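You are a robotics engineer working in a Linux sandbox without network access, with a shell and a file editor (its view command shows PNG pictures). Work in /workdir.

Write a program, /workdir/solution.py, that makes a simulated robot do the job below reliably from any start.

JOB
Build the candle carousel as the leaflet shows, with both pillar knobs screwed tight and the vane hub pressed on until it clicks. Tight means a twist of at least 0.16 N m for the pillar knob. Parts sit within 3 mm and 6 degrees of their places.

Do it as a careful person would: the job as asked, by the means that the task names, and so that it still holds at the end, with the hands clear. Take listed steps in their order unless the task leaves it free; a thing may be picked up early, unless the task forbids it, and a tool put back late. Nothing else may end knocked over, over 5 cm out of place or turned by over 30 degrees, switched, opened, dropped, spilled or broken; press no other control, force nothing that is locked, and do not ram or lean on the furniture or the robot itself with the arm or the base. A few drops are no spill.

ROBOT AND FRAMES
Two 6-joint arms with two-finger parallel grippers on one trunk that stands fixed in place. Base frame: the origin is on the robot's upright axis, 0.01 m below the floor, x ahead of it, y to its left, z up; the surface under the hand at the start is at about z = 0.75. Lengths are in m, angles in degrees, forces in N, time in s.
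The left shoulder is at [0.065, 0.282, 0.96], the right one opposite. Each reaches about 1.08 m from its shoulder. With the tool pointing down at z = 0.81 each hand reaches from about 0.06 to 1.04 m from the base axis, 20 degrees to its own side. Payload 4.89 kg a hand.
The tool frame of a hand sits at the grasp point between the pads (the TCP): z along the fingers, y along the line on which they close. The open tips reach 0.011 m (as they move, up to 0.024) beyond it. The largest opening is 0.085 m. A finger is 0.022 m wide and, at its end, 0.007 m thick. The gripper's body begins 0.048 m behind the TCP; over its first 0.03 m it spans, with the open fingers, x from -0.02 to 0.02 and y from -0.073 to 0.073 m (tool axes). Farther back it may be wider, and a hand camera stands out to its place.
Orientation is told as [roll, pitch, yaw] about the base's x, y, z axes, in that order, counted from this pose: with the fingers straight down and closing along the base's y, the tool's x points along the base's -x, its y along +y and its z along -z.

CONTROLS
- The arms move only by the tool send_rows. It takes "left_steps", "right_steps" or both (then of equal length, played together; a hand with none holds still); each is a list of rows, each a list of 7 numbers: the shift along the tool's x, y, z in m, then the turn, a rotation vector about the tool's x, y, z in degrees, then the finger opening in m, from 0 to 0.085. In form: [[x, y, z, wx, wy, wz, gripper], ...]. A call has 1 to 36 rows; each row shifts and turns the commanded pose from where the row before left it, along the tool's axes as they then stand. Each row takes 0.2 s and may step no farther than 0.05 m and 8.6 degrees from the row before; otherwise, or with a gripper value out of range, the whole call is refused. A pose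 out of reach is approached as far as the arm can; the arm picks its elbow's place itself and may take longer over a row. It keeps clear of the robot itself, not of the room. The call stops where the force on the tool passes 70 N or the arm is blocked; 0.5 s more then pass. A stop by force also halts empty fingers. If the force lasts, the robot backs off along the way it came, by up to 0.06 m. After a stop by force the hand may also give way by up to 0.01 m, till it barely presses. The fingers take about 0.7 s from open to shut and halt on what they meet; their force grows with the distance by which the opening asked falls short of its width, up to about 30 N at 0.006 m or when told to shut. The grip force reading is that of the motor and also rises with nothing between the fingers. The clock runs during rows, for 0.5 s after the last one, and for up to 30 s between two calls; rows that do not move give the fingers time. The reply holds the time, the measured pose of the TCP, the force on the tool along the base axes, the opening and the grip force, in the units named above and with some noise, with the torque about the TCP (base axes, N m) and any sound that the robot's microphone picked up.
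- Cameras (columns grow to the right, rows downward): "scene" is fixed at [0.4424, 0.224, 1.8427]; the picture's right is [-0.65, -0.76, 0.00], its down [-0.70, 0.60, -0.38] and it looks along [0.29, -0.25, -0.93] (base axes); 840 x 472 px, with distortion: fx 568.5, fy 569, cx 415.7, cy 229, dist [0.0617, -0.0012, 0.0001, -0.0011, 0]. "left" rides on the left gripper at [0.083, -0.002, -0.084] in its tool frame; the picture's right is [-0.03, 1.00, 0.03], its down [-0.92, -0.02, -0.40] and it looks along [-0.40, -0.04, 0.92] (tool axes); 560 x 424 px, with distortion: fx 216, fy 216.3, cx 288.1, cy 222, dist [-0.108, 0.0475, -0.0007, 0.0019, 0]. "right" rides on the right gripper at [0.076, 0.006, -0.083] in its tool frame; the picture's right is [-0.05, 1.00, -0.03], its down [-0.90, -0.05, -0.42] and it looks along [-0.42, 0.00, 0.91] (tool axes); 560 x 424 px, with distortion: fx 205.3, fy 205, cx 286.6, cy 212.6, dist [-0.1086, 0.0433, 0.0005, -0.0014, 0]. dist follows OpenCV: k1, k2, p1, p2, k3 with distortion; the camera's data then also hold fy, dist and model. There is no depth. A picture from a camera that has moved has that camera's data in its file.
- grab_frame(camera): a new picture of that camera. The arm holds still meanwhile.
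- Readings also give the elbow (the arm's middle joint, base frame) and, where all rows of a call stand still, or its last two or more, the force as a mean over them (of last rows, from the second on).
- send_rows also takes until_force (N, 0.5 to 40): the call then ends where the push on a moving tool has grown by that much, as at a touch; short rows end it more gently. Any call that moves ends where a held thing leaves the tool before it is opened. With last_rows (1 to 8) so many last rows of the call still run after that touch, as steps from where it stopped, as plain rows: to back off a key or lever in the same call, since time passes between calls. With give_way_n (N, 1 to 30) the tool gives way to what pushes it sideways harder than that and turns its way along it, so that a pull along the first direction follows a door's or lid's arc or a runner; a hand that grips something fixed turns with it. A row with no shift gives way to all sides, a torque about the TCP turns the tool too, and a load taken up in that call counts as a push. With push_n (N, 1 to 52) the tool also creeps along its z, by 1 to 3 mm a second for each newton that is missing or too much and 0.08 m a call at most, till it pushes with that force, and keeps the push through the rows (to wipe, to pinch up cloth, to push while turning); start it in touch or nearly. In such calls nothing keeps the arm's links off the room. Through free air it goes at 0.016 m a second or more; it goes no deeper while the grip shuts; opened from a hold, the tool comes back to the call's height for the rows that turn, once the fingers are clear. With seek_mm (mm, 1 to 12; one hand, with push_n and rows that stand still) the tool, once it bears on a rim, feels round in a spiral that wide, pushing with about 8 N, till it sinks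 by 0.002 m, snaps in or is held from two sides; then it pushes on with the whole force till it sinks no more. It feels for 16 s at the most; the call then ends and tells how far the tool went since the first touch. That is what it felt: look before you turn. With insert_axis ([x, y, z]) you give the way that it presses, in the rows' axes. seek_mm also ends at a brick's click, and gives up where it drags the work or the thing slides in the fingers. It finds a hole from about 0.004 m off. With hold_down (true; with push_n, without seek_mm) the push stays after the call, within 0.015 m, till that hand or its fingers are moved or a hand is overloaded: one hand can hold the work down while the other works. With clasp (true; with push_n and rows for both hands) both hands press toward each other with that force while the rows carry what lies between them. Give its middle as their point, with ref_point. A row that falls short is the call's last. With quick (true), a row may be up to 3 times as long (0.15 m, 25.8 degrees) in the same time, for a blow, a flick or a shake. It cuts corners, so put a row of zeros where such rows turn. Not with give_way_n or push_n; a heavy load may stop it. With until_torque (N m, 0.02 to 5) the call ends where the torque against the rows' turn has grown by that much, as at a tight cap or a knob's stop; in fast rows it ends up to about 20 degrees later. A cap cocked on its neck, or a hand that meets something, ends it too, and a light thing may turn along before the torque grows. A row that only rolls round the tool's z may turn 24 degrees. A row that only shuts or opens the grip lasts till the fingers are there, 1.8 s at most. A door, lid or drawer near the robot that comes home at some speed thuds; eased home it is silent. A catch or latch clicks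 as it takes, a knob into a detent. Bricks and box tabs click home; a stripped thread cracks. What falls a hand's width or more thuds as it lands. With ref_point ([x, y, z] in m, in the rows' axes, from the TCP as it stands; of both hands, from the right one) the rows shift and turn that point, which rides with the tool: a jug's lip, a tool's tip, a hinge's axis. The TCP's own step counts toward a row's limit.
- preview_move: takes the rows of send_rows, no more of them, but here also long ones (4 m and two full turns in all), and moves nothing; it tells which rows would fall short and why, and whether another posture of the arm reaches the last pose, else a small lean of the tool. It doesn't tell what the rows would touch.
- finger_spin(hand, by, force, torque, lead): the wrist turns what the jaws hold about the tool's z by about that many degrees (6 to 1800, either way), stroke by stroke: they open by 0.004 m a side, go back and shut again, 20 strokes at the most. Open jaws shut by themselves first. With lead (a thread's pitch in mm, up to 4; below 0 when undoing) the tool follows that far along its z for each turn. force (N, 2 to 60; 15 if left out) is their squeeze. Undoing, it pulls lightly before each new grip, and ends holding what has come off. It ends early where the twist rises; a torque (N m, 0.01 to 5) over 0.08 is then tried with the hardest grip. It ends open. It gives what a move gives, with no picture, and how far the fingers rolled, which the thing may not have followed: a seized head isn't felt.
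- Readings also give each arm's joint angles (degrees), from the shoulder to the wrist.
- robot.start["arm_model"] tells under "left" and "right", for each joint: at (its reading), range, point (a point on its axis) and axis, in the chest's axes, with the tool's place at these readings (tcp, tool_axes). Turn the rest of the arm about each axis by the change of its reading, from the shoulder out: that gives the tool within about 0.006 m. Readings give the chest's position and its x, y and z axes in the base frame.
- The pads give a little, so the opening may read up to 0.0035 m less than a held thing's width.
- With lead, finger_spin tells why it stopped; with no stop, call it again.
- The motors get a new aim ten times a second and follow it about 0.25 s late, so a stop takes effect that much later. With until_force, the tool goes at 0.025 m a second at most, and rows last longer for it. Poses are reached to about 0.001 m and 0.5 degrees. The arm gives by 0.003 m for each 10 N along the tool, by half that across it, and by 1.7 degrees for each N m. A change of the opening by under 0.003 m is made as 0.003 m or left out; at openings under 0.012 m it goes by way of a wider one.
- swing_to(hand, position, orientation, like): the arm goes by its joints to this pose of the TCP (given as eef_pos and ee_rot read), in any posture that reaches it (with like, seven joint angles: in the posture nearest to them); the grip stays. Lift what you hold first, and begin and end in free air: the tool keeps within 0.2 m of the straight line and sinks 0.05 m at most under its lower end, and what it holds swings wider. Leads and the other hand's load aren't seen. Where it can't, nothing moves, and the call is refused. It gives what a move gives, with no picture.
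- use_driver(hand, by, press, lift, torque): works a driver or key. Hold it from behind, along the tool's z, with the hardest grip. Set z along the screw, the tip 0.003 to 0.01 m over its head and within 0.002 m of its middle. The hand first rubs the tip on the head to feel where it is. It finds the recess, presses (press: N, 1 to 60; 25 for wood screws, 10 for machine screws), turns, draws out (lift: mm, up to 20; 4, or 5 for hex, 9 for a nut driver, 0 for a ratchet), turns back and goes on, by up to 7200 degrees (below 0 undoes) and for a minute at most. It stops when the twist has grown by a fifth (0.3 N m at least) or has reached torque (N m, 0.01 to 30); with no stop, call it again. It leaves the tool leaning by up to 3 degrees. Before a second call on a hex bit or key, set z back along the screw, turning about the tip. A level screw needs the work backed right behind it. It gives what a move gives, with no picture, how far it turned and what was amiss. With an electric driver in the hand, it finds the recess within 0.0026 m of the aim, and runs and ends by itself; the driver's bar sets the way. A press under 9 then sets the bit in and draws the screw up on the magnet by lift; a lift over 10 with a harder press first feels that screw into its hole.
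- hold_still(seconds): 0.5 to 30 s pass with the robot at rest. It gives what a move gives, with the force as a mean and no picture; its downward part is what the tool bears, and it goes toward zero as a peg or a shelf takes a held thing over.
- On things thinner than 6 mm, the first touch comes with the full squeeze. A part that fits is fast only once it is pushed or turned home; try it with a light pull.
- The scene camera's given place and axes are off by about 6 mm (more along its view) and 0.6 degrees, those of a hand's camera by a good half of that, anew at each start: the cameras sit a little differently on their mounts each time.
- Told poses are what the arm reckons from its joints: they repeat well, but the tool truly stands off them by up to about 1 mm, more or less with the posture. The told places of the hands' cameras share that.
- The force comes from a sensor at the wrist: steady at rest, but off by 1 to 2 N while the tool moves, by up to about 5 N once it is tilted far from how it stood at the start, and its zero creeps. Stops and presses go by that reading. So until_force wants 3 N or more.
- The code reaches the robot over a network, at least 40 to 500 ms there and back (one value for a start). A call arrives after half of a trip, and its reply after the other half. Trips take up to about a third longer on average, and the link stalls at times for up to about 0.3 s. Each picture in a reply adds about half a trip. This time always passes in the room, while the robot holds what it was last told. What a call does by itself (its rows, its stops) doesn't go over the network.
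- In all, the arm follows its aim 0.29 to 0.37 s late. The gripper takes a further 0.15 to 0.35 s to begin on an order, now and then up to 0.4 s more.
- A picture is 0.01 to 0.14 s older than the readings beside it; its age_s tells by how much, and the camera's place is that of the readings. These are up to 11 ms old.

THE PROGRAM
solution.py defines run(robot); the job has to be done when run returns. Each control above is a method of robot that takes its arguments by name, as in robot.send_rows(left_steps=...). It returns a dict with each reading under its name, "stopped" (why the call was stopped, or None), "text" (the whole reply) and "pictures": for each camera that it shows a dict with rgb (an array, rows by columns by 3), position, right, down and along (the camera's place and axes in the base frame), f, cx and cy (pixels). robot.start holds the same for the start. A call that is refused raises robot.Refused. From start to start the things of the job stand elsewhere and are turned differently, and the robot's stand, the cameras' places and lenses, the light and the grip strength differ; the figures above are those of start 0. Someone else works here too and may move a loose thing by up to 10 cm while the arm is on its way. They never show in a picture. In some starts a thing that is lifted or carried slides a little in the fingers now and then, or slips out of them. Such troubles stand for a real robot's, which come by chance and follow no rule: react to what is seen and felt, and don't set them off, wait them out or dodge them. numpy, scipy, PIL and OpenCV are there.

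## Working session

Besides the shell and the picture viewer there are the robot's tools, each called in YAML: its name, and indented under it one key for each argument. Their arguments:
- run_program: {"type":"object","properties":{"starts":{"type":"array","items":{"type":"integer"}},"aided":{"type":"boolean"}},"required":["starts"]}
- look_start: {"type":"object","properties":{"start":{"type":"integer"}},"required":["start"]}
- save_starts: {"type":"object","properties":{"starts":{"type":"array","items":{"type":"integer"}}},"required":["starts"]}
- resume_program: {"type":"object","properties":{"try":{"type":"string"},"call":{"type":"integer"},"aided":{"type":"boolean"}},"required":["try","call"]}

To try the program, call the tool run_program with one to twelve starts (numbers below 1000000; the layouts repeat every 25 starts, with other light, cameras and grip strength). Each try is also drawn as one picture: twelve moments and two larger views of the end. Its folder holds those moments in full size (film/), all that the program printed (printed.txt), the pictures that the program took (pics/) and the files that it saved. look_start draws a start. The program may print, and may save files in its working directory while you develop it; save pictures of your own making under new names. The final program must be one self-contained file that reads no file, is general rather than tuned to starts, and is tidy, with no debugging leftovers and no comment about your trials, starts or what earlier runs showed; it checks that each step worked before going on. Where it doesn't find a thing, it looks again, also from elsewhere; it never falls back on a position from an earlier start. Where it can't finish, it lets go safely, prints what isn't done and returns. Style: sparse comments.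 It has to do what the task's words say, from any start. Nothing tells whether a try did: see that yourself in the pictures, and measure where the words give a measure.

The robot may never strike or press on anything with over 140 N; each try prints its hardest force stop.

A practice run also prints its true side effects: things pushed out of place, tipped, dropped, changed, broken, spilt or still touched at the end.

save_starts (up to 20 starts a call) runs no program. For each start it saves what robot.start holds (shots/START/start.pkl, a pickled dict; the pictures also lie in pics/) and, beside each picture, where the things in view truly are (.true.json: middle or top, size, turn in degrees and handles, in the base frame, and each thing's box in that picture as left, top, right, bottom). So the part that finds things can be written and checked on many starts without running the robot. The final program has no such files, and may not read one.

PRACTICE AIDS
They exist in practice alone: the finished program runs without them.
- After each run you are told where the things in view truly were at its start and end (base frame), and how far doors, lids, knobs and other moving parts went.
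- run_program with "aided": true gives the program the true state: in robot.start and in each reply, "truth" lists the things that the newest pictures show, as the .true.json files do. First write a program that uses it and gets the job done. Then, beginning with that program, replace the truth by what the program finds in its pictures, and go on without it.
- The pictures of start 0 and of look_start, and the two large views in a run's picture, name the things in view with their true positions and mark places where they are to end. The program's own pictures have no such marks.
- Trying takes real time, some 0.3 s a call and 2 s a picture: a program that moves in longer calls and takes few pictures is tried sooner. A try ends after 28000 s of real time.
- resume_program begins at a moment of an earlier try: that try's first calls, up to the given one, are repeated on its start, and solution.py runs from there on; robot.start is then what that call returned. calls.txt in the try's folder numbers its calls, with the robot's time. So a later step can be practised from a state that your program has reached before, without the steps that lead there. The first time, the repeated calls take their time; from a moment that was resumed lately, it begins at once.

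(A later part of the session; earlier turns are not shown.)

View /workdir/tmp/a.png

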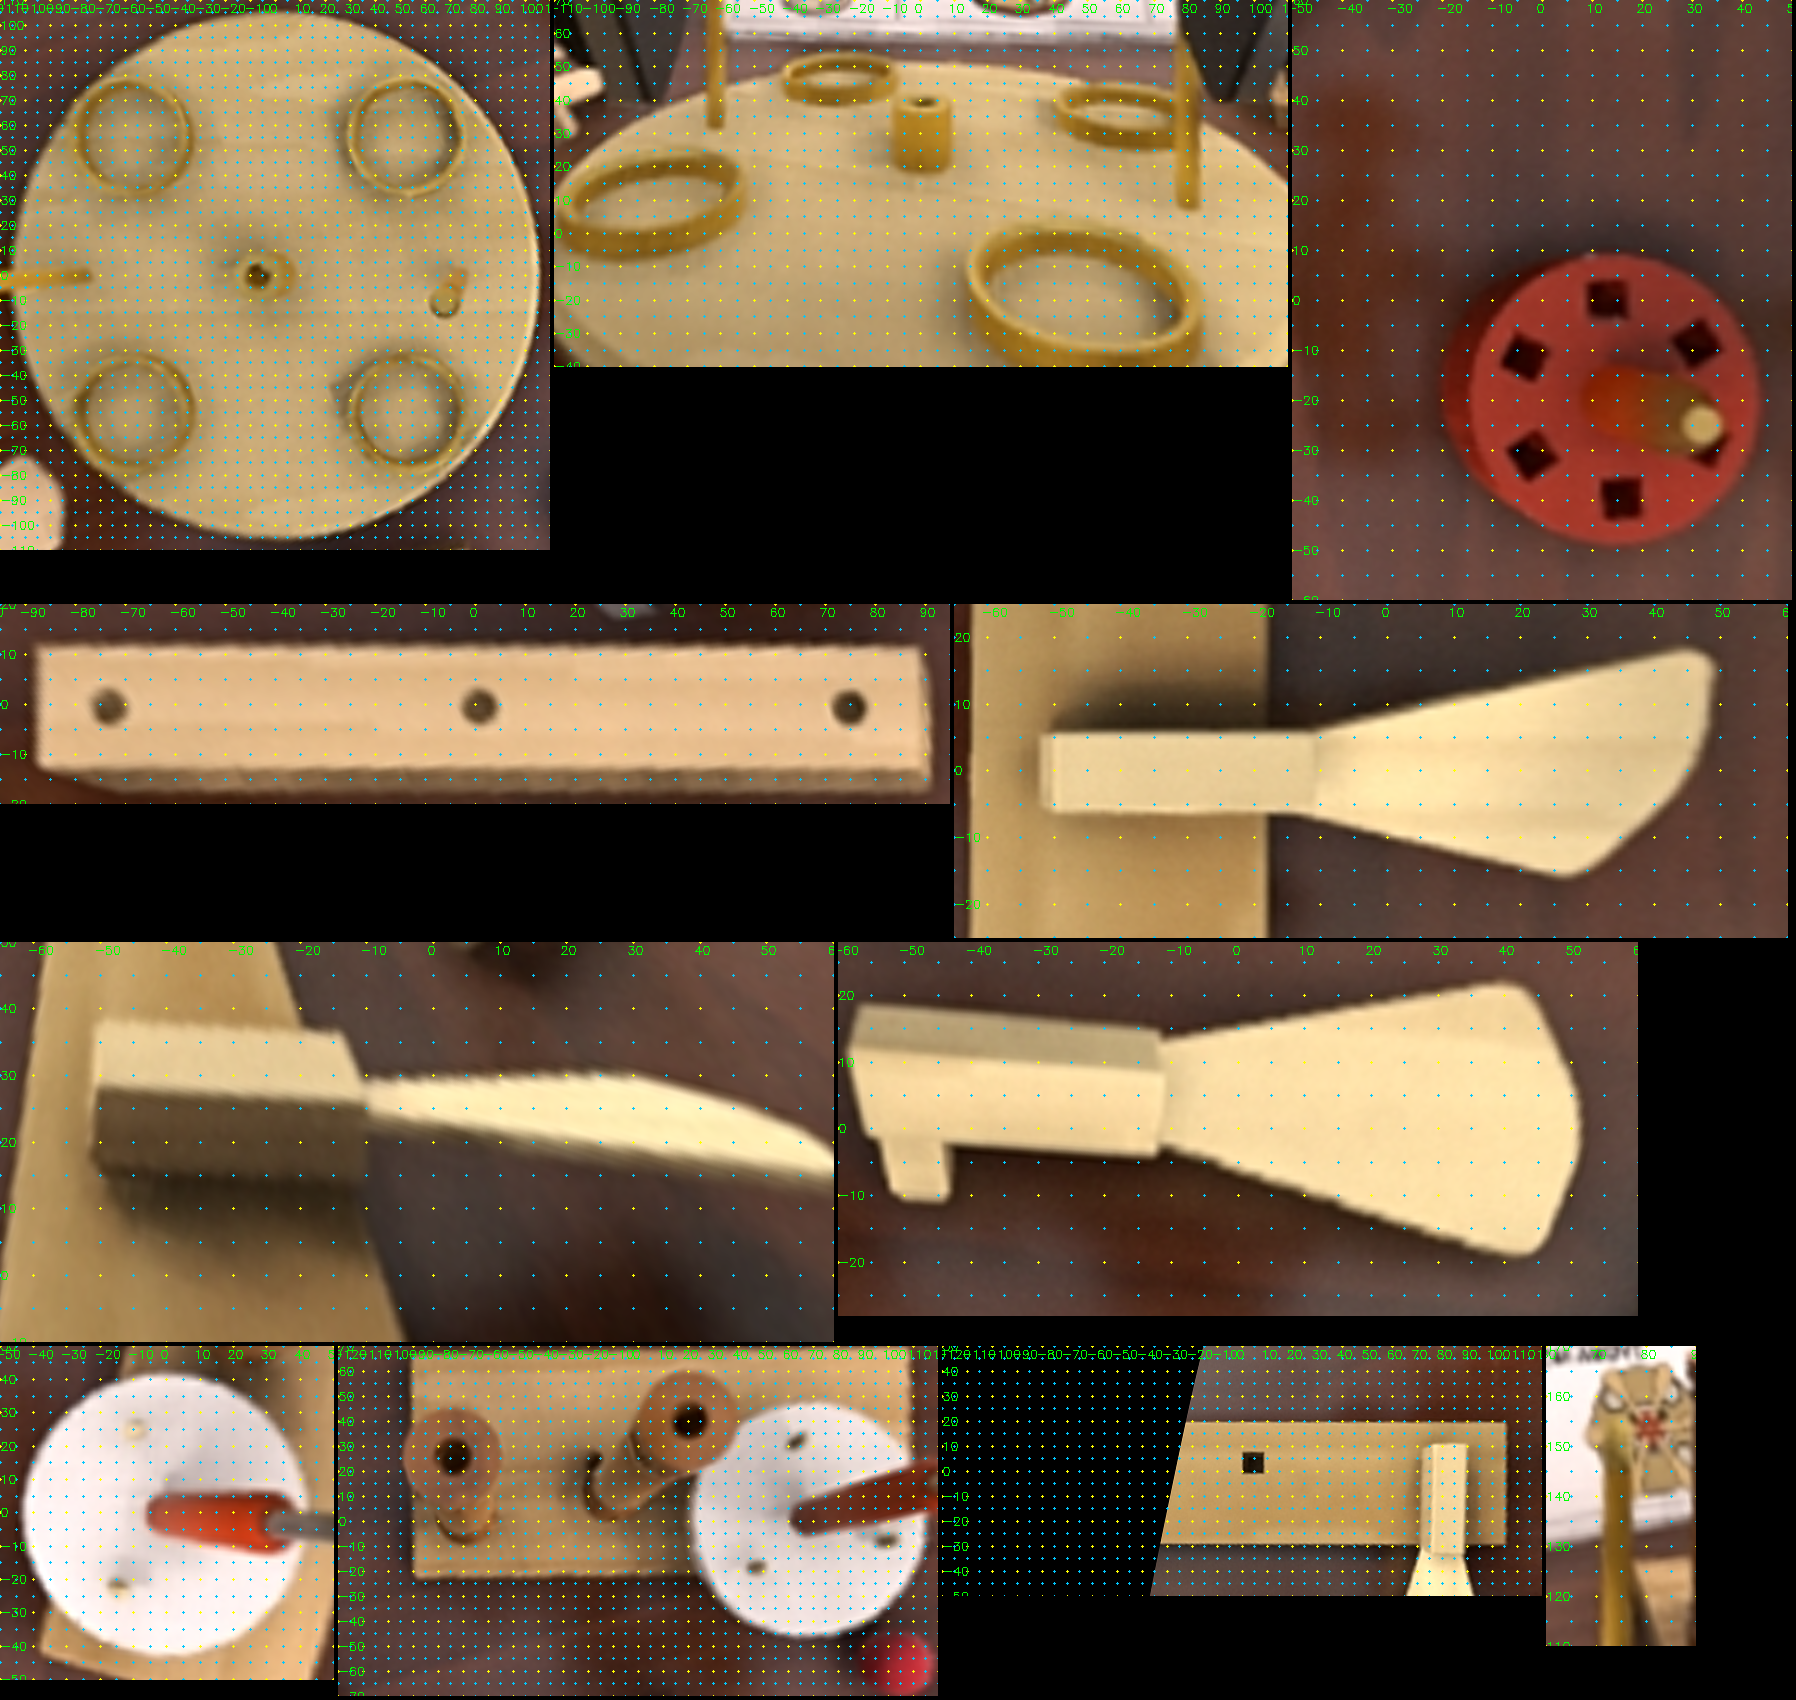

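```bash
cd /workdir && ls . dev src runs && cat src/01_geom.py src/02_shapes.py src/03_parts.py src/04_vision.py
```

```text
.:
dev
pics
runs
shots
solution.py
src
start0
tmp

dev:
base0.py
base1.py
cal0.py
cam.py
d9.py
dims.py
fix0.pkl
lib.py
ortho.py
q.py
rect.py
sheet.py

runs:
003_start0
004_start0
005_start0
006_start0
007_start0
007_start25
007_start50
008_start0
009_start0
009_start1
009_start2

src:
01_geom.py
02_shapes.py
03_parts.py
04_vision.py
"""Builds the candle carousel with two arms.

The parts are found by fitting their shapes to edges in the hand cameras'
pictures. Each is measured again in the fingers, set in place by touch, and
checked by sight before the next step of the leaflet begins.
"""
import itertools
import math

import cv2
import numpy as np
from scipy.spatial import ConvexHull, cKDTree
from scipy.spatial.transform import Rotation

cv2.setNumThreads(1)

MM = 0.001
DEG = math.pi / 180
X, Y, Z = np.eye(3)
norm = np.linalg.norm


class Trouble(Exception):
    """A step did not work."""


# ---------------------------------------------------------------- geometry

def frame(place=(0, 0, 0), turn=(0, 0, 0)):
    pose = np.eye(4)
    pose[:3, :3] = cv2.Rodrigues(np.asarray(turn, float))[0]
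    pose[:3, 3] = place
    return pose


def inverse(pose):
    back = np.eye(4)
    back[:3, :3] = pose[:3, :3].T
    back[:3, 3] = -pose[:3, 3] @ pose[:3, :3]
    return back


def apply(pose, points):
    return np.asarray(points, float) @ pose[:3, :3].T + pose[:3, 3]


def shifted(pose, by):
    moved = pose.copy()
    moved[:3, 3] += by
    return moved


def turned(pose, turn, about):
    return frame(about, turn) @ frame(-np.asarray(about)) @ pose


def turn_of(pose):
    return Rotation.from_matrix(pose[:3, :3]).as_rotvec()


def unit(v):
    return v / (norm(v, axis=-1, keepdims=True) + 1e-12)


def swing(a, b):
    """The shortest turn that takes direction a to direction b."""
    axis = np.cross(a, b)
    return unit(axis) * math.atan2(norm(axis), a @ b)


def heading(v):
    return math.atan2(v[1], v[0])


def polar(radius, angle, z=0.0):
    return np.array([radius * math.cos(angle), radius * math.sin(angle), z])


def wrap(angle, period=2 * math.pi):
    return (angle + period / 2) % period - period / 2


def lean(pose):
    return math.acos(np.clip(pose[2, 2], -1, 1))


def spread(a, b, spacing):
    count = max(1, round(norm(b - a) / spacing))
    return a + np.outer((np.arange(count) + 0.5) / count, b - a)


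# ------------------------------------------------------------------ shapes
# Shapes are written in millimetres.

def ring(radius, z, at=(0, 0, 0), sides=24):
    return np.array([polar(radius, 2 * math.pi * k / sides, z) for k in range(sides)]) + at


def lathe(*profile, at=(0, 0, 0), sides=24):
    return np.vstack([ring(r, z, at, sides) for r, z in profile])


def block(xs, ys, zs):
    return np.array(list(itertools.product(xs, ys, zs)), float)


def square(half, at, angle=0.0):
    return apply(frame(at, Z * (angle + 45 * DEG)), ring(half * math.sqrt(2), 0, sides=4))


class Shape:
    """Convex pieces, each with a colour, and the outlines of holes in their tops."""

    def __init__(self, pieces, holes=(), spacing=1.5 * MM):
        self.pieces, edges, skin = [], [], []
        for colour, corners in pieces:
            hull = ConvexHull(corners * MM)
            points, normals = hull.points, hull.equations[:, :3]
            middle = (points.min(0) + points.max(0)) / 2
            planes = np.unique(hull.equations.round(6), axis=0)
            self.pieces.append((planes, middle, norm(points - middle, axis=1).max()))
            for i, k in itertools.product(range(len(normals)), range(3)):
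                j = hull.neighbors[i, k]
                if i < j and normals[i] @ normals[j] < 0.9999:
                    a, b = points[np.delete(hull.simplices[i], k)]
                    sharp = normals[i] @ normals[j] < 0.5
                    edges += [[*p, *unit(b - a), *normals[i], *normals[j], sharp]
                              for p in spread(a, b, spacing)]
        for outline in holes:
            for a, b in zip(outline * MM, np.roll(outline, 1, 0) * MM):
                edges += [[*p, *unit(b - a), *Z, *Z, 1] for p in spread(a, b, spacing * 0.7)]
        edges = np.array(edges)
        self.points, self.tangents = edges[:, 0:3], edges[:, 3:6]
        self.faces, self.sharp = (edges[:, 6:9], edges[:, 9:12]), edges[:, 12] > 0
        self.middle = (self.points.min(0) + self.points.max(0)) / 2
        self.radius = norm(self.points - self.middle, axis=1).max()

    def outline(self, eye, spacing):
        """Indices of the edge points that show from the eye."""
        view = eye - self.points
        a, b = ((face * view).sum(1) > 0 for face in self.faces)
        chosen = np.flatnonzero((a != b) | (a & self.sharp))
        if spacing > 1.5 * MM:
            chosen = chosen[(chosen * 0.618034) % 1 < 1.5 * MM / spacing]
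        return chosen[~self.hides(eye, self.points[chosen], -0.15 * MM)]

    def hides(self, eye, points, margin):
        hidden = np.zeros(len(points), bool)
        rays = unit(points - eye)
        for planes, middle, radius in self.pieces:
            to = middle - eye
            near = np.flatnonzero(~hidden & (to @ to - (rays @ to) ** 2 < (radius + 2 * margin) ** 2))
            if len(near):
                start = planes[:, :3] @ eye + planes[:, 3] - margin
                end = points[near] @ planes[:, :3].T + planes[:, 3] - margin
                cut = start / (start - end + 1e-15)
                enters = np.where(start > 0, np.where(end < 0, cut, 2), 0).max(1)
                leaves = np.where((start <= 0) & (end > 0), cut, 1).min(1)
                hidden[near] = enters < leaves
        return hidden


def tip_reach(opening):
    return math.sqrt(0.0575 ** 2 - (opening / 2 - 0.0057) ** 2) - 0.0337


def hand_boxes(opening, lens):
    """The hand as boxes (pose, half size) in its tool frame; the fingertips come first."""
    tip, half = tip_reach(opening), opening / 2

    def link(a, b, width, thickness):
        a, b = np.array(a, float), np.array(b, float)
        return frame((a + b) / 2, swing(Z, unit(b - a))), np.array([width, thickness, norm(b - a)]) / 2

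    boxes = [link((0, s * (half + 0.0037), tip - 0.0375), (0, s * (half + 0.0037), tip), 0.022, 0.0074)
             for s in (1, -1)]
    for s in (1, -1):
        knuckle = (0, s * 0.062, -0.070 - 0.24 * opening)
        boxes += [link((0, s * (half + 0.010), tip - 0.048), (0, s * (half + 0.010), tip - 0.006), 0.017, 0.007),
                  link((0, s * (half + 0.018), tip - 0.060), (0, s * (half + 0.018), tip - 0.039), 0.028, 0.036),
                  link((0, s * 0.0132, -0.078), (0, s * (half + 0.0085), tip - 0.039), 0.039, 0.014),
                  link(knuckle, (0, s * (half + 0.028), tip - 0.046), 0.028, 0.014)]
    camera = lens @ frame((0, 0, -0.012))
    return boxes + [link((0, 0, -0.110), (0, 0, -0.049), 0.040, 0.086),
                    link((-0.047, 0, -0.126), (-0.047, 0, -0.082), 0.024, 0.038),
                    link((0.036, 0, -0.126), camera[:3, 3], 0.012, 0.024),
                    (camera, np.array([0.015, 0.018, 0.014]))]


def hand_shape(opening, lens):
    return Shape([("dark", apply(pose, block(*zip(-half, half))) / MM)
                  for pose, half in hand_boxes(opening, lens)[:11]], spacing=1.0)


# ------------------------------------------------------------------ vision

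class Thing:
    def __init__(self, kind, pose):
        self.kind, self.shape, self.pose = kind, SHAPES[kind], pose
        self.fitted = False

    @property
    def place(self):
        return self.pose[:3, 3]

    @property
    def middle(self):
        return apply(self.pose, self.shape.middle)


class View:
    """A picture with its camera. `mount.fix` corrects the camera's told pose."""

    MIX = np.float32([[0.30, 0.55, 0.15], [0.9, -0.9, 0.0], [0.3, 0.3, -0.6]])

    def __init__(self, picture, mount, blockers=()):
        self.rgb, self.mount, self.blockers = picture["rgb"], mount, list(blockers)
        self.told = frame(picture["position"])
        self.told[:3, :3] = np.column_stack([picture[k] for k in ("right", "down", "along")])
        self.focal = np.array([picture["f"], picture.get("fy", picture["f"])])
        self.centre = np.array([picture["cx"], picture["cy"]])
        self.dist = np.array(picture.get("dist", np.zeros(5)), float)
        self.size = np.array(self.rgb.shape[1::-1])
        self.image = cv2.GaussianBlur(np.float32(self.rgb) @ self.MIX.T, (0, 0), 0.5)

    @property
    def pose(self):
        return self.told @ self.mount.fix

    @property
    def eye(self):
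        return self.pose[:3, 3]

    def project(self, points):
        q = apply(inverse(self.pose), points)
        depth = np.maximum(q[..., 2], 1e-3)
        x, y = q[..., 0] / depth, q[..., 1] / depth
        k1, k2, p1, p2, k3 = self.dist
        rr = np.minimum(x * x + y * y, 5.0)
        scale = 1 + rr * (k1 + rr * (k2 + rr * k3))
        return np.stack([x * scale + 2 * p1 * x * y + p2 * (rr + 2 * x * x),
                         y * scale + 2 * p2 * x * y + p1 * (rr + 2 * y * y)], -1) * self.focal + self.centre

    def rays(self, pixels):
        flat = (np.reshape(pixels, (-1, 1, 2)) - self.centre) / self.focal
        flat = cv2.undistortPointsIter(flat, np.eye(3), self.dist, None, None, (3, 30, 1e-7))[:, 0]
        return unit(np.column_stack([flat, np.ones(len(flat))]) @ self.pose[:3, :3].T)

    def at_height(self, pixels, z):
        rays = self.rays(pixels)
        return self.eye + rays * ((z - self.eye[2]) / np.minimum(rays[:, 2:], -1e-3))

    def contains(self, pixels, border=6):
        return ((pixels > border) & (pixels < self.size - border)).all(-1)

    def unblocked(self, points, others=()):
        free = self.contains(self.project(points))
        eye = self.eye
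        rays = unit(points - eye)
        for shape, pose in self.blockers + [(t.shape, t.pose) for t in others]:
            to = apply(pose, shape.middle) - eye
            near = free & (to @ to - (rays @ to) ** 2 < (shape.radius + 3 * MM) ** 2)
            if near.any():
                back = inverse(pose)
                free[near] = ~shape.hides(apply(back, eye), apply(back, points[near]), 1.2 * MM)
        return free


def sample(image, pixels):
    return cv2.remap(image, np.float32(pixels), None, cv2.INTER_LINEAR, borderMode=cv2.BORDER_REPLICATE)


class Outline:
    """The edge points of a thing that one view should show, and the edges found near them."""

    def __init__(self, thing, view, others):
        self.thing, self.view = thing, view
        eye = apply(inverse(thing.pose), view.eye)
        chosen = thing.shape.outline(eye, 1.5 * norm(eye - thing.shape.middle) / view.focal[0])
        others = [t for t in others if t is not thing]
        chosen = chosen[view.unblocked(apply(thing.pose, thing.shape.points[chosen]), others)]
        self.points, self.tangents = thing.shape.points[chosen], thing.shape.tangents[chosen]

    def pixels(self):
        return self.view.project(apply(self.thing.pose, self.points))

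    def search(self, reach):
        pixels = self.pixels()
        along = unit(self.view.project(apply(self.thing.pose, self.points + 0.1 * MM * self.tangents)) - pixels)
        self.normals = along[:, ::-1] * (1, -1)
        steps = np.arange(-reach - 1, reach + 1.01, 0.5)
        line = pixels[:, None] + steps[:, None] * self.normals[:, None]
        colours = sum(sample(self.view.image, line + side * along[:, None]) for side in (-0.7, 0.7)) / 2
        slope = norm(colours[:, 2:] - colours[:, :-2], axis=2)
        before, here, after, steps = slope[:, :-2], slope[:, 1:-1], slope[:, 2:], steps[2:-2]
        peaks = np.where((here >= before) & (here > after), here, 0)
        best = np.arange(len(pixels)), (peaks * np.exp(-(steps / reach) ** 2)).argmax(1)
        bend = np.minimum(before[best] - 2 * here[best] + after[best], -1e-6)
        offset = steps[best[1]] + np.clip(0.25 * (before[best] - after[best]) / bend, -0.25, 0.25)
        self.found = pixels + offset[:, None] * self.normals
        self.strength = np.clip((peaks[best] - 2.0) / 8.0, 0, 1)

    def misses(self):
        return ((self.pixels() - self.found) * self.normals).sum(1)


def solve(pairs, update, sigmas, others=(), reaches=(6, 4, 3, 2, 2)):
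    """Fits the numbers that `update` applies, near zero by `sigmas`, to the edges of (thing, view) pairs."""
    sigmas = np.asarray(sigmas, float)
    x = np.zeros(len(sigmas))
    update(x)
    for reach in reaches:
        outlines = [o for o in (Outline(t, v, others) for t, v in pairs) if len(o.points) > 3]
        if not outlines:
            break
        for outline in outlines:
            outline.search(reach)

        def misses(at):
            update(at * sigmas)
            return np.concatenate([o.misses() for o in outlines])

        miss = misses(x)
        slopes = np.column_stack([(misses(x + 0.01 * e) - miss) / 0.01 for e in np.eye(len(x))])
        strength = np.concatenate([o.strength for o in outlines])
        step = np.zeros(len(x))
        for scale in (1.0, 0.5, 0.3, 0.2, 0.2):
            weighted = slopes.T * (strength / (1 + ((miss + slopes @ step) / (scale * reach)) ** 2))
            step = -np.linalg.solve(weighted @ slopes + np.eye(len(x)), weighted @ miss + x)
        x += step
        update(x * sigmas)
    return x * sigmas


def refine(thing, views, sigmas, others=(), axes=None, **options):
    """Moves a thing onto its edges: by three shifts along `axes` and three turns about them."""
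    axes = frame(thing.middle) if axes is None else axes
    local = inverse(axes) @ thing.pose
    free = np.flatnonzero(sigmas)

    def update(x):
        change = np.zeros(6)
        change[free] = x
        thing.pose = axes @ frame(change[:3], change[3:]) @ local

    solve([(thing, v) for v in views], update, np.array(sigmas)[free], others, **options)
    return agreement(thing, views, others)


def agreement(thing, views, others=()):
    """The share of a thing's visible outline that lies on edges."""
    scores = []
    for view in views:
        outline = Outline(thing, view, others)
        if len(outline.points) > 3:
            outline.search(2)
            scores += list(outline.strength * np.exp(-(outline.misses() / 0.9) ** 2))
    return sum(scores) / (len(scores) + 5)
```

```bash
cd /workdir && cat dev/base1.py dev/lib.py dev/d9.py dev/dims.py dev/cal0.py
```

```text
import math, time, pickle
import numpy as np
import cv2
from scipy.spatial.transform import Rotation as Rot
R0 = np.diag([-1.0, 1.0, -1.0])
def ori(yaw=0.0, pitch=0.0, roll=0.0):
    return Rot.from_euler('xyz', [roll, pitch, yaw], degrees=True).as_matrix() @ R0
def rpy(R):
    return Rot.from_matrix(R @ R0).as_euler('xyz', degrees=True)

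def ik(h, p, R):
    m = 1.0 if h == 'right' else -1.0
    M = np.array([1.0, m, 1.0])
    z = R[:, 2] * M; x = R[:, 0] * M
    w = np.asarray(p) * M - np.array([0.06, -0.42, 0.96]) - 0.242 * z
    r = math.hypot(w[0], w[1])
    if r < 0.2: return None
    q1 = math.atan2(w[1], w[0]) - math.asin(0.134 / r)
    e = np.array([math.cos(q1), math.sin(q1), 0]); n = np.array([-e[1], e[0], 0])
    a = np.cross(z, n); s = np.linalg.norm(a); a /= s
    q6 = math.atan2(s, z @ n)
    u, v = (w - 0.1 * a) @ e, (w - 0.1 * a)[2]
    d = math.hypot(u, v)
    c = (d * d - 0.425 ** 2 - 0.392 ** 2) / (2 * 0.425 * 0.392)
    if abs(c) > 1: return None
    q4 = math.acos(c)
    q2 = math.atan2(u, v) - math.atan2(0.392 * math.sin(q4), 0.425 + 0.392 * c)
    q5 = q2 + q4 + math.atan2(a[2], a @ e)
    q7 = math.atan2(np.cross(-a, x) @ z, -a @ x)
    return np.degrees([q1, q2, 0, q4, q5, q6, q7])
def rv(w): return Rot.from_rotvec(w).as_matrix()
class Arm:
    def __init__(s, robot, h):
        s.r=robot; s.h=h; s.last=robot.start; s.p,s.R=s.pose(); s.g=0.085
        c=robot.start['pictures'].get(h)
        if c: s.cp=s.R.T@(c['position']-s.p); s.ca=s.R.T@c['along']
    def pose(s):
        e = s.last[s.h + '_ee_rot']
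        return np.array(s.last[s.h + '_eef_pos']), ori(e[2], e[1], e[0])
    def __getitem__(s,k): return s.last[s.h+'_'+k]
    def show(s,tag=''):
        extra={k:v for k,v in s.last.items() if not k.startswith(('left_','right_','chest','left j','right j')) and k not in('text','t','truth','pictures','stopped')}
        print(tag,s.last['t'],s['eef_pos'],s['ee_rot'],'F',s['wrist_force'],s['ft_torque'],'g',s['opening'],s['grasp_force'],(s.last['stopped'] or '')[:90],extra or '',flush=True)
    def send(s,rows,**kw):
        for i in range(0,len(rows),36):
            s.last=s.r.send_rows(**{s.h+'_steps':rows[i:i+36]},**kw)
            if s.last['stopped'] or 'push_n' in kw:
                s.p,s.R=s.pose(); s.show('  stop'); break
    def go(s,p,R=None,g=None,step=.045,**kw):
        p=np.array(p,float); R=s.R if R is None else R
        if g is not None: s.g=g
        c=np.cross(s.R[:,2],R[:,2]); n=np.linalg.norm(c); sw=c/(n+1e-12)*math.atan2(n,s.R[:,2]@R[:,2])
        tw=Rot.from_matrix((rv(sw)@s.R).T@R).as_rotvec()[2]
        qa,qb=ik(s.h,s.p,s.R),ik(s.h,p,R)
        if qb is None: print('UNREACHABLE',p); return
        if qa is not None:
            d=math.radians(qb[6]-qa[6])*(1 if s.h=='right' else -1); tw+=2*math.pi*round((d-tw)/2/math.pi)
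        n=max(1,math.ceil(np.linalg.norm(p-s.p)/step),math.ceil(math.degrees(math.hypot(np.linalg.norm(sw),tw))/8.3))
        Rs=[rv(sw*i/n)@s.R@rv([0,0,tw*i/n]) for i in range(n+1)]
        rows=[[*map(float,Rs[i].T@(p-s.p)/n),*map(float,Rot.from_matrix(Rs[i].T@Rs[i+1]).as_rotvec(degrees=True)),s.g] for i in range(n)]
        s.p,s.R=p,R; s.send(rows,**kw)
    def by(s,d,**kw): s.go(s.p+d,**kw)
    def grip(s,g):
        s.g=g; s.send([[0,0,0,0,0,0,g]]*2)
    def pic(s,tag=None):
        r=s.r.grab_frame(camera=s.h); c=r['pictures'][s.h]
        if tag: pickle.dump(dict(c,tool=s.pose(),g=s['opening'],hand=s.h,truth=r.get('truth')),open(tag+'.pkl','wb'))
        return r
    def view(s,target,dist,R,tag=None,g=None):
        s.go(np.array(target)-R@(s.ca*dist+s.cp),R,g); return s.pic(tag)
import os; os.environ['OPENBLAS_NUM_THREADS']='1'
import glob,pickle,sys,time,json
for f in sorted(glob.glob('/workdir/src/*.py')): exec(compile(open(f).read(),f,'exec'))
np.set_printoptions(precision=4,suppress=True,linewidth=200)
class Mnt:
    def __init__(s,fix=None): s.fix=np.eye(4) if fix is None else fix
def pview(f,mounts):
    c=pickle.load(open(f,'rb')); T=frame(c['tool'][0]); T[:3,:3]=c['tool'][1]
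    v=View(c,mounts[c['hand']]); v.blockers=[(hand_shape(c['g'],inverse(T)@v.told),T)]; v.name=f.split('/')[-1]; v.hand=c['hand']; v.tool=T; return v
def asdict(v):
    P=v.pose; return dict(rgb=v.rgb,position=P[:3,3],right=P[:3,0],down=P[:3,1],along=P[:3,2],f=v.focal[0],fy=v.focal[1],cx=v.centre[0],cy=v.centre[1],dist=v.dist)
def overlay(v,things,others=(),size=420,pad=12,found=False,box=None):
    uv=np.vstack([v.project(apply(t.pose,t.shape.points)) for t in things]); lo,hi=np.maximum(uv.min(0)-pad,0),np.minimum(uv.max(0)+pad,v.size)
    if box is not None: lo,hi=np.array(box[:2]),np.array(box[2:])
    k=size/max((hi-lo).max(),10); c=(lo+hi)/2; M=np.array([[k,0,size/2-k*c[0]],[0,k,size/2-k*c[1]]])
    im=cv2.warpAffine(v.rgb,M,(size,size),flags=cv2.INTER_CUBIC)[:,:,::-1].copy()
    for t in things:
        o=Outline(t,v,others)
        if len(o.points)<4: continue
        for p in o.pixels()@M[:,:2].T+M[:,2]: cv2.circle(im,(int(p[0]*16),int(p[1]*16)),10,(255,255,0),-1,cv2.LINE_AA,4)
    cv2.putText(im,getattr(v,'name',''),(2,12),0,.4,(0,255,0)); return im
def grid(ims,cols,out='/workdir/tmp/a.png'):
    ims=list(ims)
    while len(ims)%cols: ims.append(ims[0]*0)
    cv2.imwrite(out,np.vstack([np.hstack(ims[i:i+cols]) for i in range(0,len(ims),cols)]))
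exec(open('/workdir/dev/lib.py').read())
from rect import rect,row,col
M={h:Mnt(f) for h,f in pickle.load(open('/workdir/dev/fix0.pkl','rb')).items()}
V={int(f.split('/')[-1][1:3]):pview(f,M) for f in sorted(glob.glob('/workdir/runs/009_start0/d*.pkl'))}
def top(n,o,yaw,ur,vr,res,g=1): return rect(asdict(V[n]),o,polar(1,yaw*DEG),polar(1,(yaw+90)*DEG),ur,vr,res,g)
def side(n,o,yaw,ur,vr,res,g=1): return rect(asdict(V[n]),o,polar(1,yaw*DEG),Z,ur,vr,res,g)
exec(open('d9.py').read())
SHAPES={'x':None}
def dimfit(name,build,P,insts,reaches=(5,4,3,2,2,2,2),sig=2.0):
    keys=list(P); p0=np.array([P[k] for k in keys],float); p=p0.copy()
    mk=lambda p:build(type('P',(),dict(zip(keys,p))))
    feat=lambda s:np.c_[s.points/MM,abs(s.tangents)*2,(s.faces[0]+s.faces[1])*2]
    T=[Thing('x',pose) for pose,_,_ in insts]
    for reach in reaches:
        S=mk(p); OL=[]
        for t,(_,vs,sg) in zip(T,insts):
            t.shape=S
            for n in vs:
                o=Outline(t,V[n],[u for u in T if u.shape])
                if len(o.points)>5: o.search(reach); o.idx=cKDTree(np.c_[S.points,S.tangents]).query(np.c_[o.points,o.tangents])[1]; OL.append(o)
        res=lambda:np.concatenate([o.misses() for o in OL]); m=res(); J=[]; F=feat(S)
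        for e in np.eye(len(p)):
            S2=mk(p+.03*e); tree=cKDTree(feat(S2))
            for o in OL:
                d=S2.points[tree.query(F[o.idx])[1]]-S.points[o.idx]; d-=o.tangents*(d*o.tangents).sum(1)[:,None]; d[norm(d,axis=1)>.12*MM]=0; o.points=S.points[o.idx]+d
            J.append((res()-m)/.03*sig)
        for o in OL: o.points=S.points[o.idx]
        def mv(pose,d): return frame(pose[:3,3]+d[:3],d[3:])@frame(-pose[:3,3])@pose
        for t,(_,_,sg) in zip(T,insts):
            b=t.pose
            for e in np.diag(sg): t.pose=mv(b,e*.01); J.append((res()-m)/.01)
            t.pose=b
        J=np.array(J).T; st=np.concatenate([o.strength for o in OL]); step=np.zeros(J.shape[1]); x=np.r_[(p-p0)/sig,np.zeros(6*len(T))]
        for sc in(1,.5,.3,.2,.2):
            W=J.T*(st/(1+((m+J@step)/(sc*reach))**2)); step=-np.linalg.solve(W@J+np.eye(len(x)),W@m+x)
        p+=step[:len(p)]*sig
        for i,(t,(_,_,sg)) in enumerate(zip(T,insts)): t.pose=mv(t.pose,step[len(p)+6*i:][:6]*sg)
    S=mk(p); print(name,{k:round(float(v),2) for k,v in zip(keys,p)})
    for t,(_,vs,_) in zip(T,insts): t.shape=S; print('   ',t.place,Rotation.from_matrix(t.pose[:3,:3]).as_euler('xyz',degrees=True).round(1),round(agreement(t,[V[n] for n in vs]),2))
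    return T
FL=np.array([.003,.003,0,0,0,.05]); RD=np.array([.003,.003,0,0,0,0]); FR=np.array([.003]*3+[.1]*3)
def pz(x,y,z=0,yaw=0,roll=0,pitch=0): return frame([x,y,.7498+z],Z*yaw*DEG)@frame(turn=Y*pitch*DEG)@frame(turn=X*roll*DEG)
def base(p):
    cups=[(a*p.cx,b*p.cy,0) for a in(1,-1) for b in(1,-1)]
    return Shape([('w',lathe((p.R,p.h-4),(p.R,p.h-p.bv),(p.R-1.5,p.h),sides=72)),('b',lathe((p.br,p.h),(p.br,p.bh)))]+[('b',lathe((p.co,p.h),(p.co,p.ch),at=c)) for c in cups]+[('b',lathe((p.rr,p.h),(p.rr,p.rs),(p.rt,p.rh),at=(s*p.rx,0,0),sides=12)) for s in(1,-1)],[ring(p.ci,p.ch,c) for c in cups]+[ring(p.bi,p.bh)])
def hub(p): return Shape([('r',lathe((p.R,0),(p.R,p.h),sides=36)),('b',lathe((p.fr,p.h),(p.fr,p.fs),(p.ft,p.fh)))],[square(p.s,polar(p.hr,k*60*DEG,p.h),k*60*DEG) for k in range(6)])
def bar(p): return Shape([('w',block((-p.l,p.l),(-p.w,p.w),(0,p.h)))],[ring(r,p.h,(x,0,0),12) for x,r in((-p.x,p.r),(0,p.r0),(p.x,p.r))])
def vane(p):
    bl=np.vstack([block([x],(-w,w),(-p.t,p.t)) for x,w in((p.x1,p.w0),(p.xa,p.wa),(p.xb,p.wb),(p.xc,p.wc))])
    return Shape([('w',block((p.x0,p.x1),(-p.w,p.w),(0,p.h))),('w',np.vstack([square(p.ps,(0,0,0)),square(p.ps,(0,0,-p.pl+2)),square(p.pt,(0,0,-p.pl))])),('w',apply(frame((0,0,p.bz),X*p.a*3*DEG),bl))])
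def turn(p): return Shape([('w',lathe((p.R,p.h-6),(p.R,p.h),sides=48)),('r',lathe((p.s0,p.h),(p.s1,p.sm),(p.s2,p.sh))),('s',lathe((p.sp,p.sh),(p.sp,p.ts),(1,p.top),sides=12))]+[('b',lathe((p.pr,p.h),(p.pr,p.ph-2.5),(p.pt,p.ph),at=polar(p.px,k*120*DEG),sides=12)) for k in range(3)])
def knob(p): return Shape([('r',lathe((p.r0,0),(p.r1,5.5),(p.r2,11),(p.r3,16),(p.r4,19.5),(p.r5,p.h)))])
def tree(p): return Shape([('b',lathe((p.t,0),(p.t,p.a))),('g',lathe((p.ra,p.a),(p.ra2,p.b))),('g',lathe((p.rb,p.b),(p.rb2,p.c))),('g',lathe((p.rc,p.c),(p.rt,p.h)))])
def snow(p): return Shape([('b',lathe((p.t,0),(p.t,p.a))),('w',lathe((p.r0,p.a),(p.r1,20),(p.r2,25),(p.r3,31),(p.r4,37))),('w',lathe((5,37),(p.r5,40.5),(p.r6,45),(p.r7,49.5),(5,p.b))),('k',lathe((p.br,p.b),(p.br,p.b+1.5))),('k',lathe((p.hr,p.b+1.5),(p.hr,p.h)))])
def pillar(p): return Shape([('b',lathe((p.R,0),(p.R,p.a),(9.5,p.a+3))),('b',lathe((p.r,p.a+3),(p.rm,56),(p.r,p.h-p.a-3))),('b',lathe((9.5,p.h-p.a-3),(p.R,p.h-p.a),(p.R,p.h)))],[ring(p.i,p.h,sides=12)])
def rack(p): return Shape([('w',block((p.x0,p.x1),(-p.l,p.l),(0,p.h)))],[square(p.s,(0,k*p.d,p.h)) for k in(-1,0,1)])
if __name__=='__main__':
  ims=[]; sm=range(51,69)
  def D(name,b,P,insts,show,**k):
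    T=dimfit(name,b,P,insts,**k)
    for i,n in show: ims.append(overlay(V[n],[T[i]],size=360))
  D('base',base,dict(R=105,h=20,bv=2,br=8.5,bh=38,co=23,ci=20.5,ch=27,cx=53,cy=53,rr=3,rs=150,rt=1,rh=156,rx=74),[(pz(.814,0,0,-112),[*range(10,19),*range(28,37)],FL)],[(0,15),(0,17)])
  D('hub',hub,dict(R=29,h=16,fr=6,fs=33,ft=3.5,fh=38,s=4,hr=20),[(pz(.7145,-.2395,0,34),range(51,56),FL)],[(0,52),(0,55)])
  D('bar',bar,dict(l=88,w=12,h=12,x=74,r=3.7,r0=3.7),[(pz(.686,.061,0,-101),[*range(1,10),*range(19,28)],FL)],[(0,1)])
  mid=frame((-.046,0,-.003))
  D('vane',vane,dict(x0=-5.5,x1=34.5,w=6,h=12,ps=3.6,pt=2.8,pl=11,t=1.2,w0=7,xa=87,wa=21,xb=93,wb=18,xc=97.5,wc=6,bz=6,a=35/3),[(pz(.753,.45,.007,-86,-35,4)@mid,range(37,44),FR),(pz(.893,.326,.022,0,0,3)@mid,range(44,51),FR)],[(0,37),(0,38),(0,41),(0,43),(1,45),(1,49)],reaches=(8,6,5,4,3,3,2,2,2))
  D('turn',turn,dict(R=42,h=28,s0=6,s1=7,sm=80,s2=7,sh=108,sp=2.5,ts=153,top=158,pr=2.3,ph=39,pt=1,px=27),[(pz(.871,-.291,.012,-6),range(62,69),FL)],[(0,63),(0,67),(0,68)])
  D('knob',knob,dict(r0=9.5,r1=13,r2=13,r3=11.3,r4=8,r5=3.5,h=22),[(pz(.6353,-.3437),[51,54,56,57,58],RD),(pz(.804,-.322),[59,61,68,51,52],RD)],[(0,56),(0,58)])
  D('tree',tree,dict(t=10.5,a=16,ra=12.5,ra2=7,b=30,rb=10,rb2=4.5,c=44,rc=6.7,rt=.6,h=60),[(pz(.745,-.362),[54,56,58,59,60,61],RD),(pz(.803,-.23),[51,52,55,68],RD)],[(0,59),(1,55)])
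  D('snow',snow,dict(t=10.5,a=15,r0=8.5,r1=11.5,r2=12,r3=10.5,r4=5,r5=8,r6=8.8,r7=7.5,b=52,br=9,hr=5,h=60),[(pz(.79,-.451),[56,58,59,60,61],RD)],[(0,59)])
  D('pillar',pillar,dict(R=12,a=8,r=9.7,rm=10,h=112,i=4),[(pz(.913,-.175,.012),range(62,69),RD),(pz(.904,-.233,.012),range(64,69),RD)],[(0,67)])
  grid(ims,5)
exec(open('/workdir/dev/lib.py').read())
SHAPES={'tea':Shape([('white',lathe((19,15.9),(19,16),sides=48))])}
M={'left':Mnt(),'right':Mnt()}
V=[pview(f,M) for f in sorted(glob.glob('/workdir/runs/009_start0/d*cal.pkl'))]
for h in M:
    vs=[v for v in V if v.hand==h]; st=np.array([[.673,-.09],[.638,-.145]])
    T=[Thing('tea',np.eye(4)) for _ in st]
    def up(x):
        M[h].fix=frame(x[:3],x[3:6])
        for i,t in enumerate(T): t.pose=frame([*(st[i]+x[7+2*i:9+2*i]),.75+x[6]])
    t0=time.time(); x=solve([(t,v) for t in T for v in vs],up,[.004]*3+[.007]*3+[.01]*5,reaches=(14,10,6,3,2,2,2)); print(h,x[:3]*1e3,x[3:6]/DEG,[t.place for t in T],time.time()-t0)
    for v in vs:
        s=''
        for t in T:
            o=Outline(t,v,())
            if len(o.points)<20: continue
            o.search(2); m=o.misses(); c=unit(o.pixels()-o.pixels().mean(0)); A=np.c_[o.normals,np.sign((c*o.normals).sum(1))]; b=np.linalg.lstsq(A,m,rcond=None)[0]; s+=f'{b.round(2)} {np.std(m-A@b):.2f}  '
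        print(v.name,s)
pickle.dump({h:M[h].fix for h in M},open('/workdir/dev/fix0.pkl','wb'))
```

```bash
cd /workdir/dev && sed -i 's/dict(R=105,h=20,/dict(bi=4,R=105,h=20,/' dims.py && time python3 dims.py
```

```text
base {'bi': 4.09, 'R': 104.99, 'h': 21.32, 'bv': 2.25, 'br': 8.82, 'bh': 39.57, 'co': 21.47, 'ci': 21.33, 'ch': 27.13, 'cx': 52.43, 'cy': 53.31, 'rr': 2.97, 'rs': 153.68, 'rt': 2.06, 'rh': 155.75, 'rx': 73.96}
    [ 0.8142 -0.0005  0.7498] [   0.     0.  -111.7] 0.7
hub {'R': 29.24, 'h': 14.67, 'fr': 6.94, 'fs': 32.66, 'ft': 2.96, 'fh': 38.91, 's': 3.94, 'hr': 20.07}
    [ 0.7155 -0.2403  0.7498] [ 0.   0.  34.2] 0.88
bar {'l': 88.28, 'w': 12.23, 'h': 11.86, 'x': 74.14, 'r': 3.34, 'r0': 3.28}
    [0.6857 0.0605 0.7498] [   0.     0.  -101.1] 0.85
vane {'x0': -5.16, 'x1': 33.82, 'w': 5.79, 'h': 11.71, 'ps': 4.07, 'pt': 2.74, 'pl': 11.46, 't': 0.06, 'w0': 7.31, 'xa': 86.63, 'wa': 21.25, 'xb': 91.35, 'wb': 18.94, 'xc': 97.75, 'wc': 4.43, 'bz': 6.1, 'a': 10.64}
    [0.7478 0.4957 0.7613] [-35.3   8.4 -86.2] 0.8
    [0.8469 0.3256 0.7717] [-1.9  2.9 -0.3] 0.78
turn {'R': 42.11, 'h': 29.07, 's0': 6.36, 's1': 6.88, 'sm': 80.01, 's2': 6.56, 'sh': 103.75, 'sp': 2.78, 'ts': 151.42, 'top': 157.73, 'pr': 2.27, 'ph': 39.25, 'pt': 1.65, 'px': 26.84}
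    [ 0.8706 -0.2913  0.7618] [ 0.   0.  -6.4] 0.76
knob {'r0': 8.41, 'r1': 12.61, 'r2': 12.66, 'r3': 11.5, 'r4': 8.66, 'r5': 3.5, 'h': 22.0}
    [ 0.6346 -0.3444  0.7498] [0. 0. 0.] 0.82
    [ 0.8038 -0.3212  0.7498] [0. 0. 0.] 0.84
tree {'t': 10.32, 'a': 16.91, 'ra': 12.34, 'ra2': 6.87, 'b': 30.74, 'rb': 10.36, 'rb2': 4.69, 'c': 43.94, 'rc': 7.39, 'rt': 0.45, 'h': 60.16}
    [ 0.745  -0.3621  0.7498] [0. 0. 0.] 0.74
    [ 0.8022 -0.2306  0.7498] [0. 0. 0.] 0.73
snow {'t': 10.31, 'a': 17.62, 'r0': 10.15, 'r1': 11.31, 'r2': 12.08, 'r3': 10.26, 'r4': 4.78, 'r5': 8.61, 'r6': 8.98, 'r7': 6.84, 'b': 50.16, 'br': 8.86, 'hr': 5.43, 'h': 59.71}
    [ 0.7894 -0.451   0.7498] [0. 0. 0.] 0.73
pillar {'R': 11.98, 'a': 7.79, 'r': 9.56, 'rm': 10.0, 'h': 111.88, 'i': 4.37}
    [ 0.9133 -0.1752  0.7618] [0. 0. 0.] 0.65
    [ 0.904  -0.2326  0.7618] [0. 0. 0.] 0.67
real	0m24.996s
user	0m24.655s
sys	0m0.296s
```

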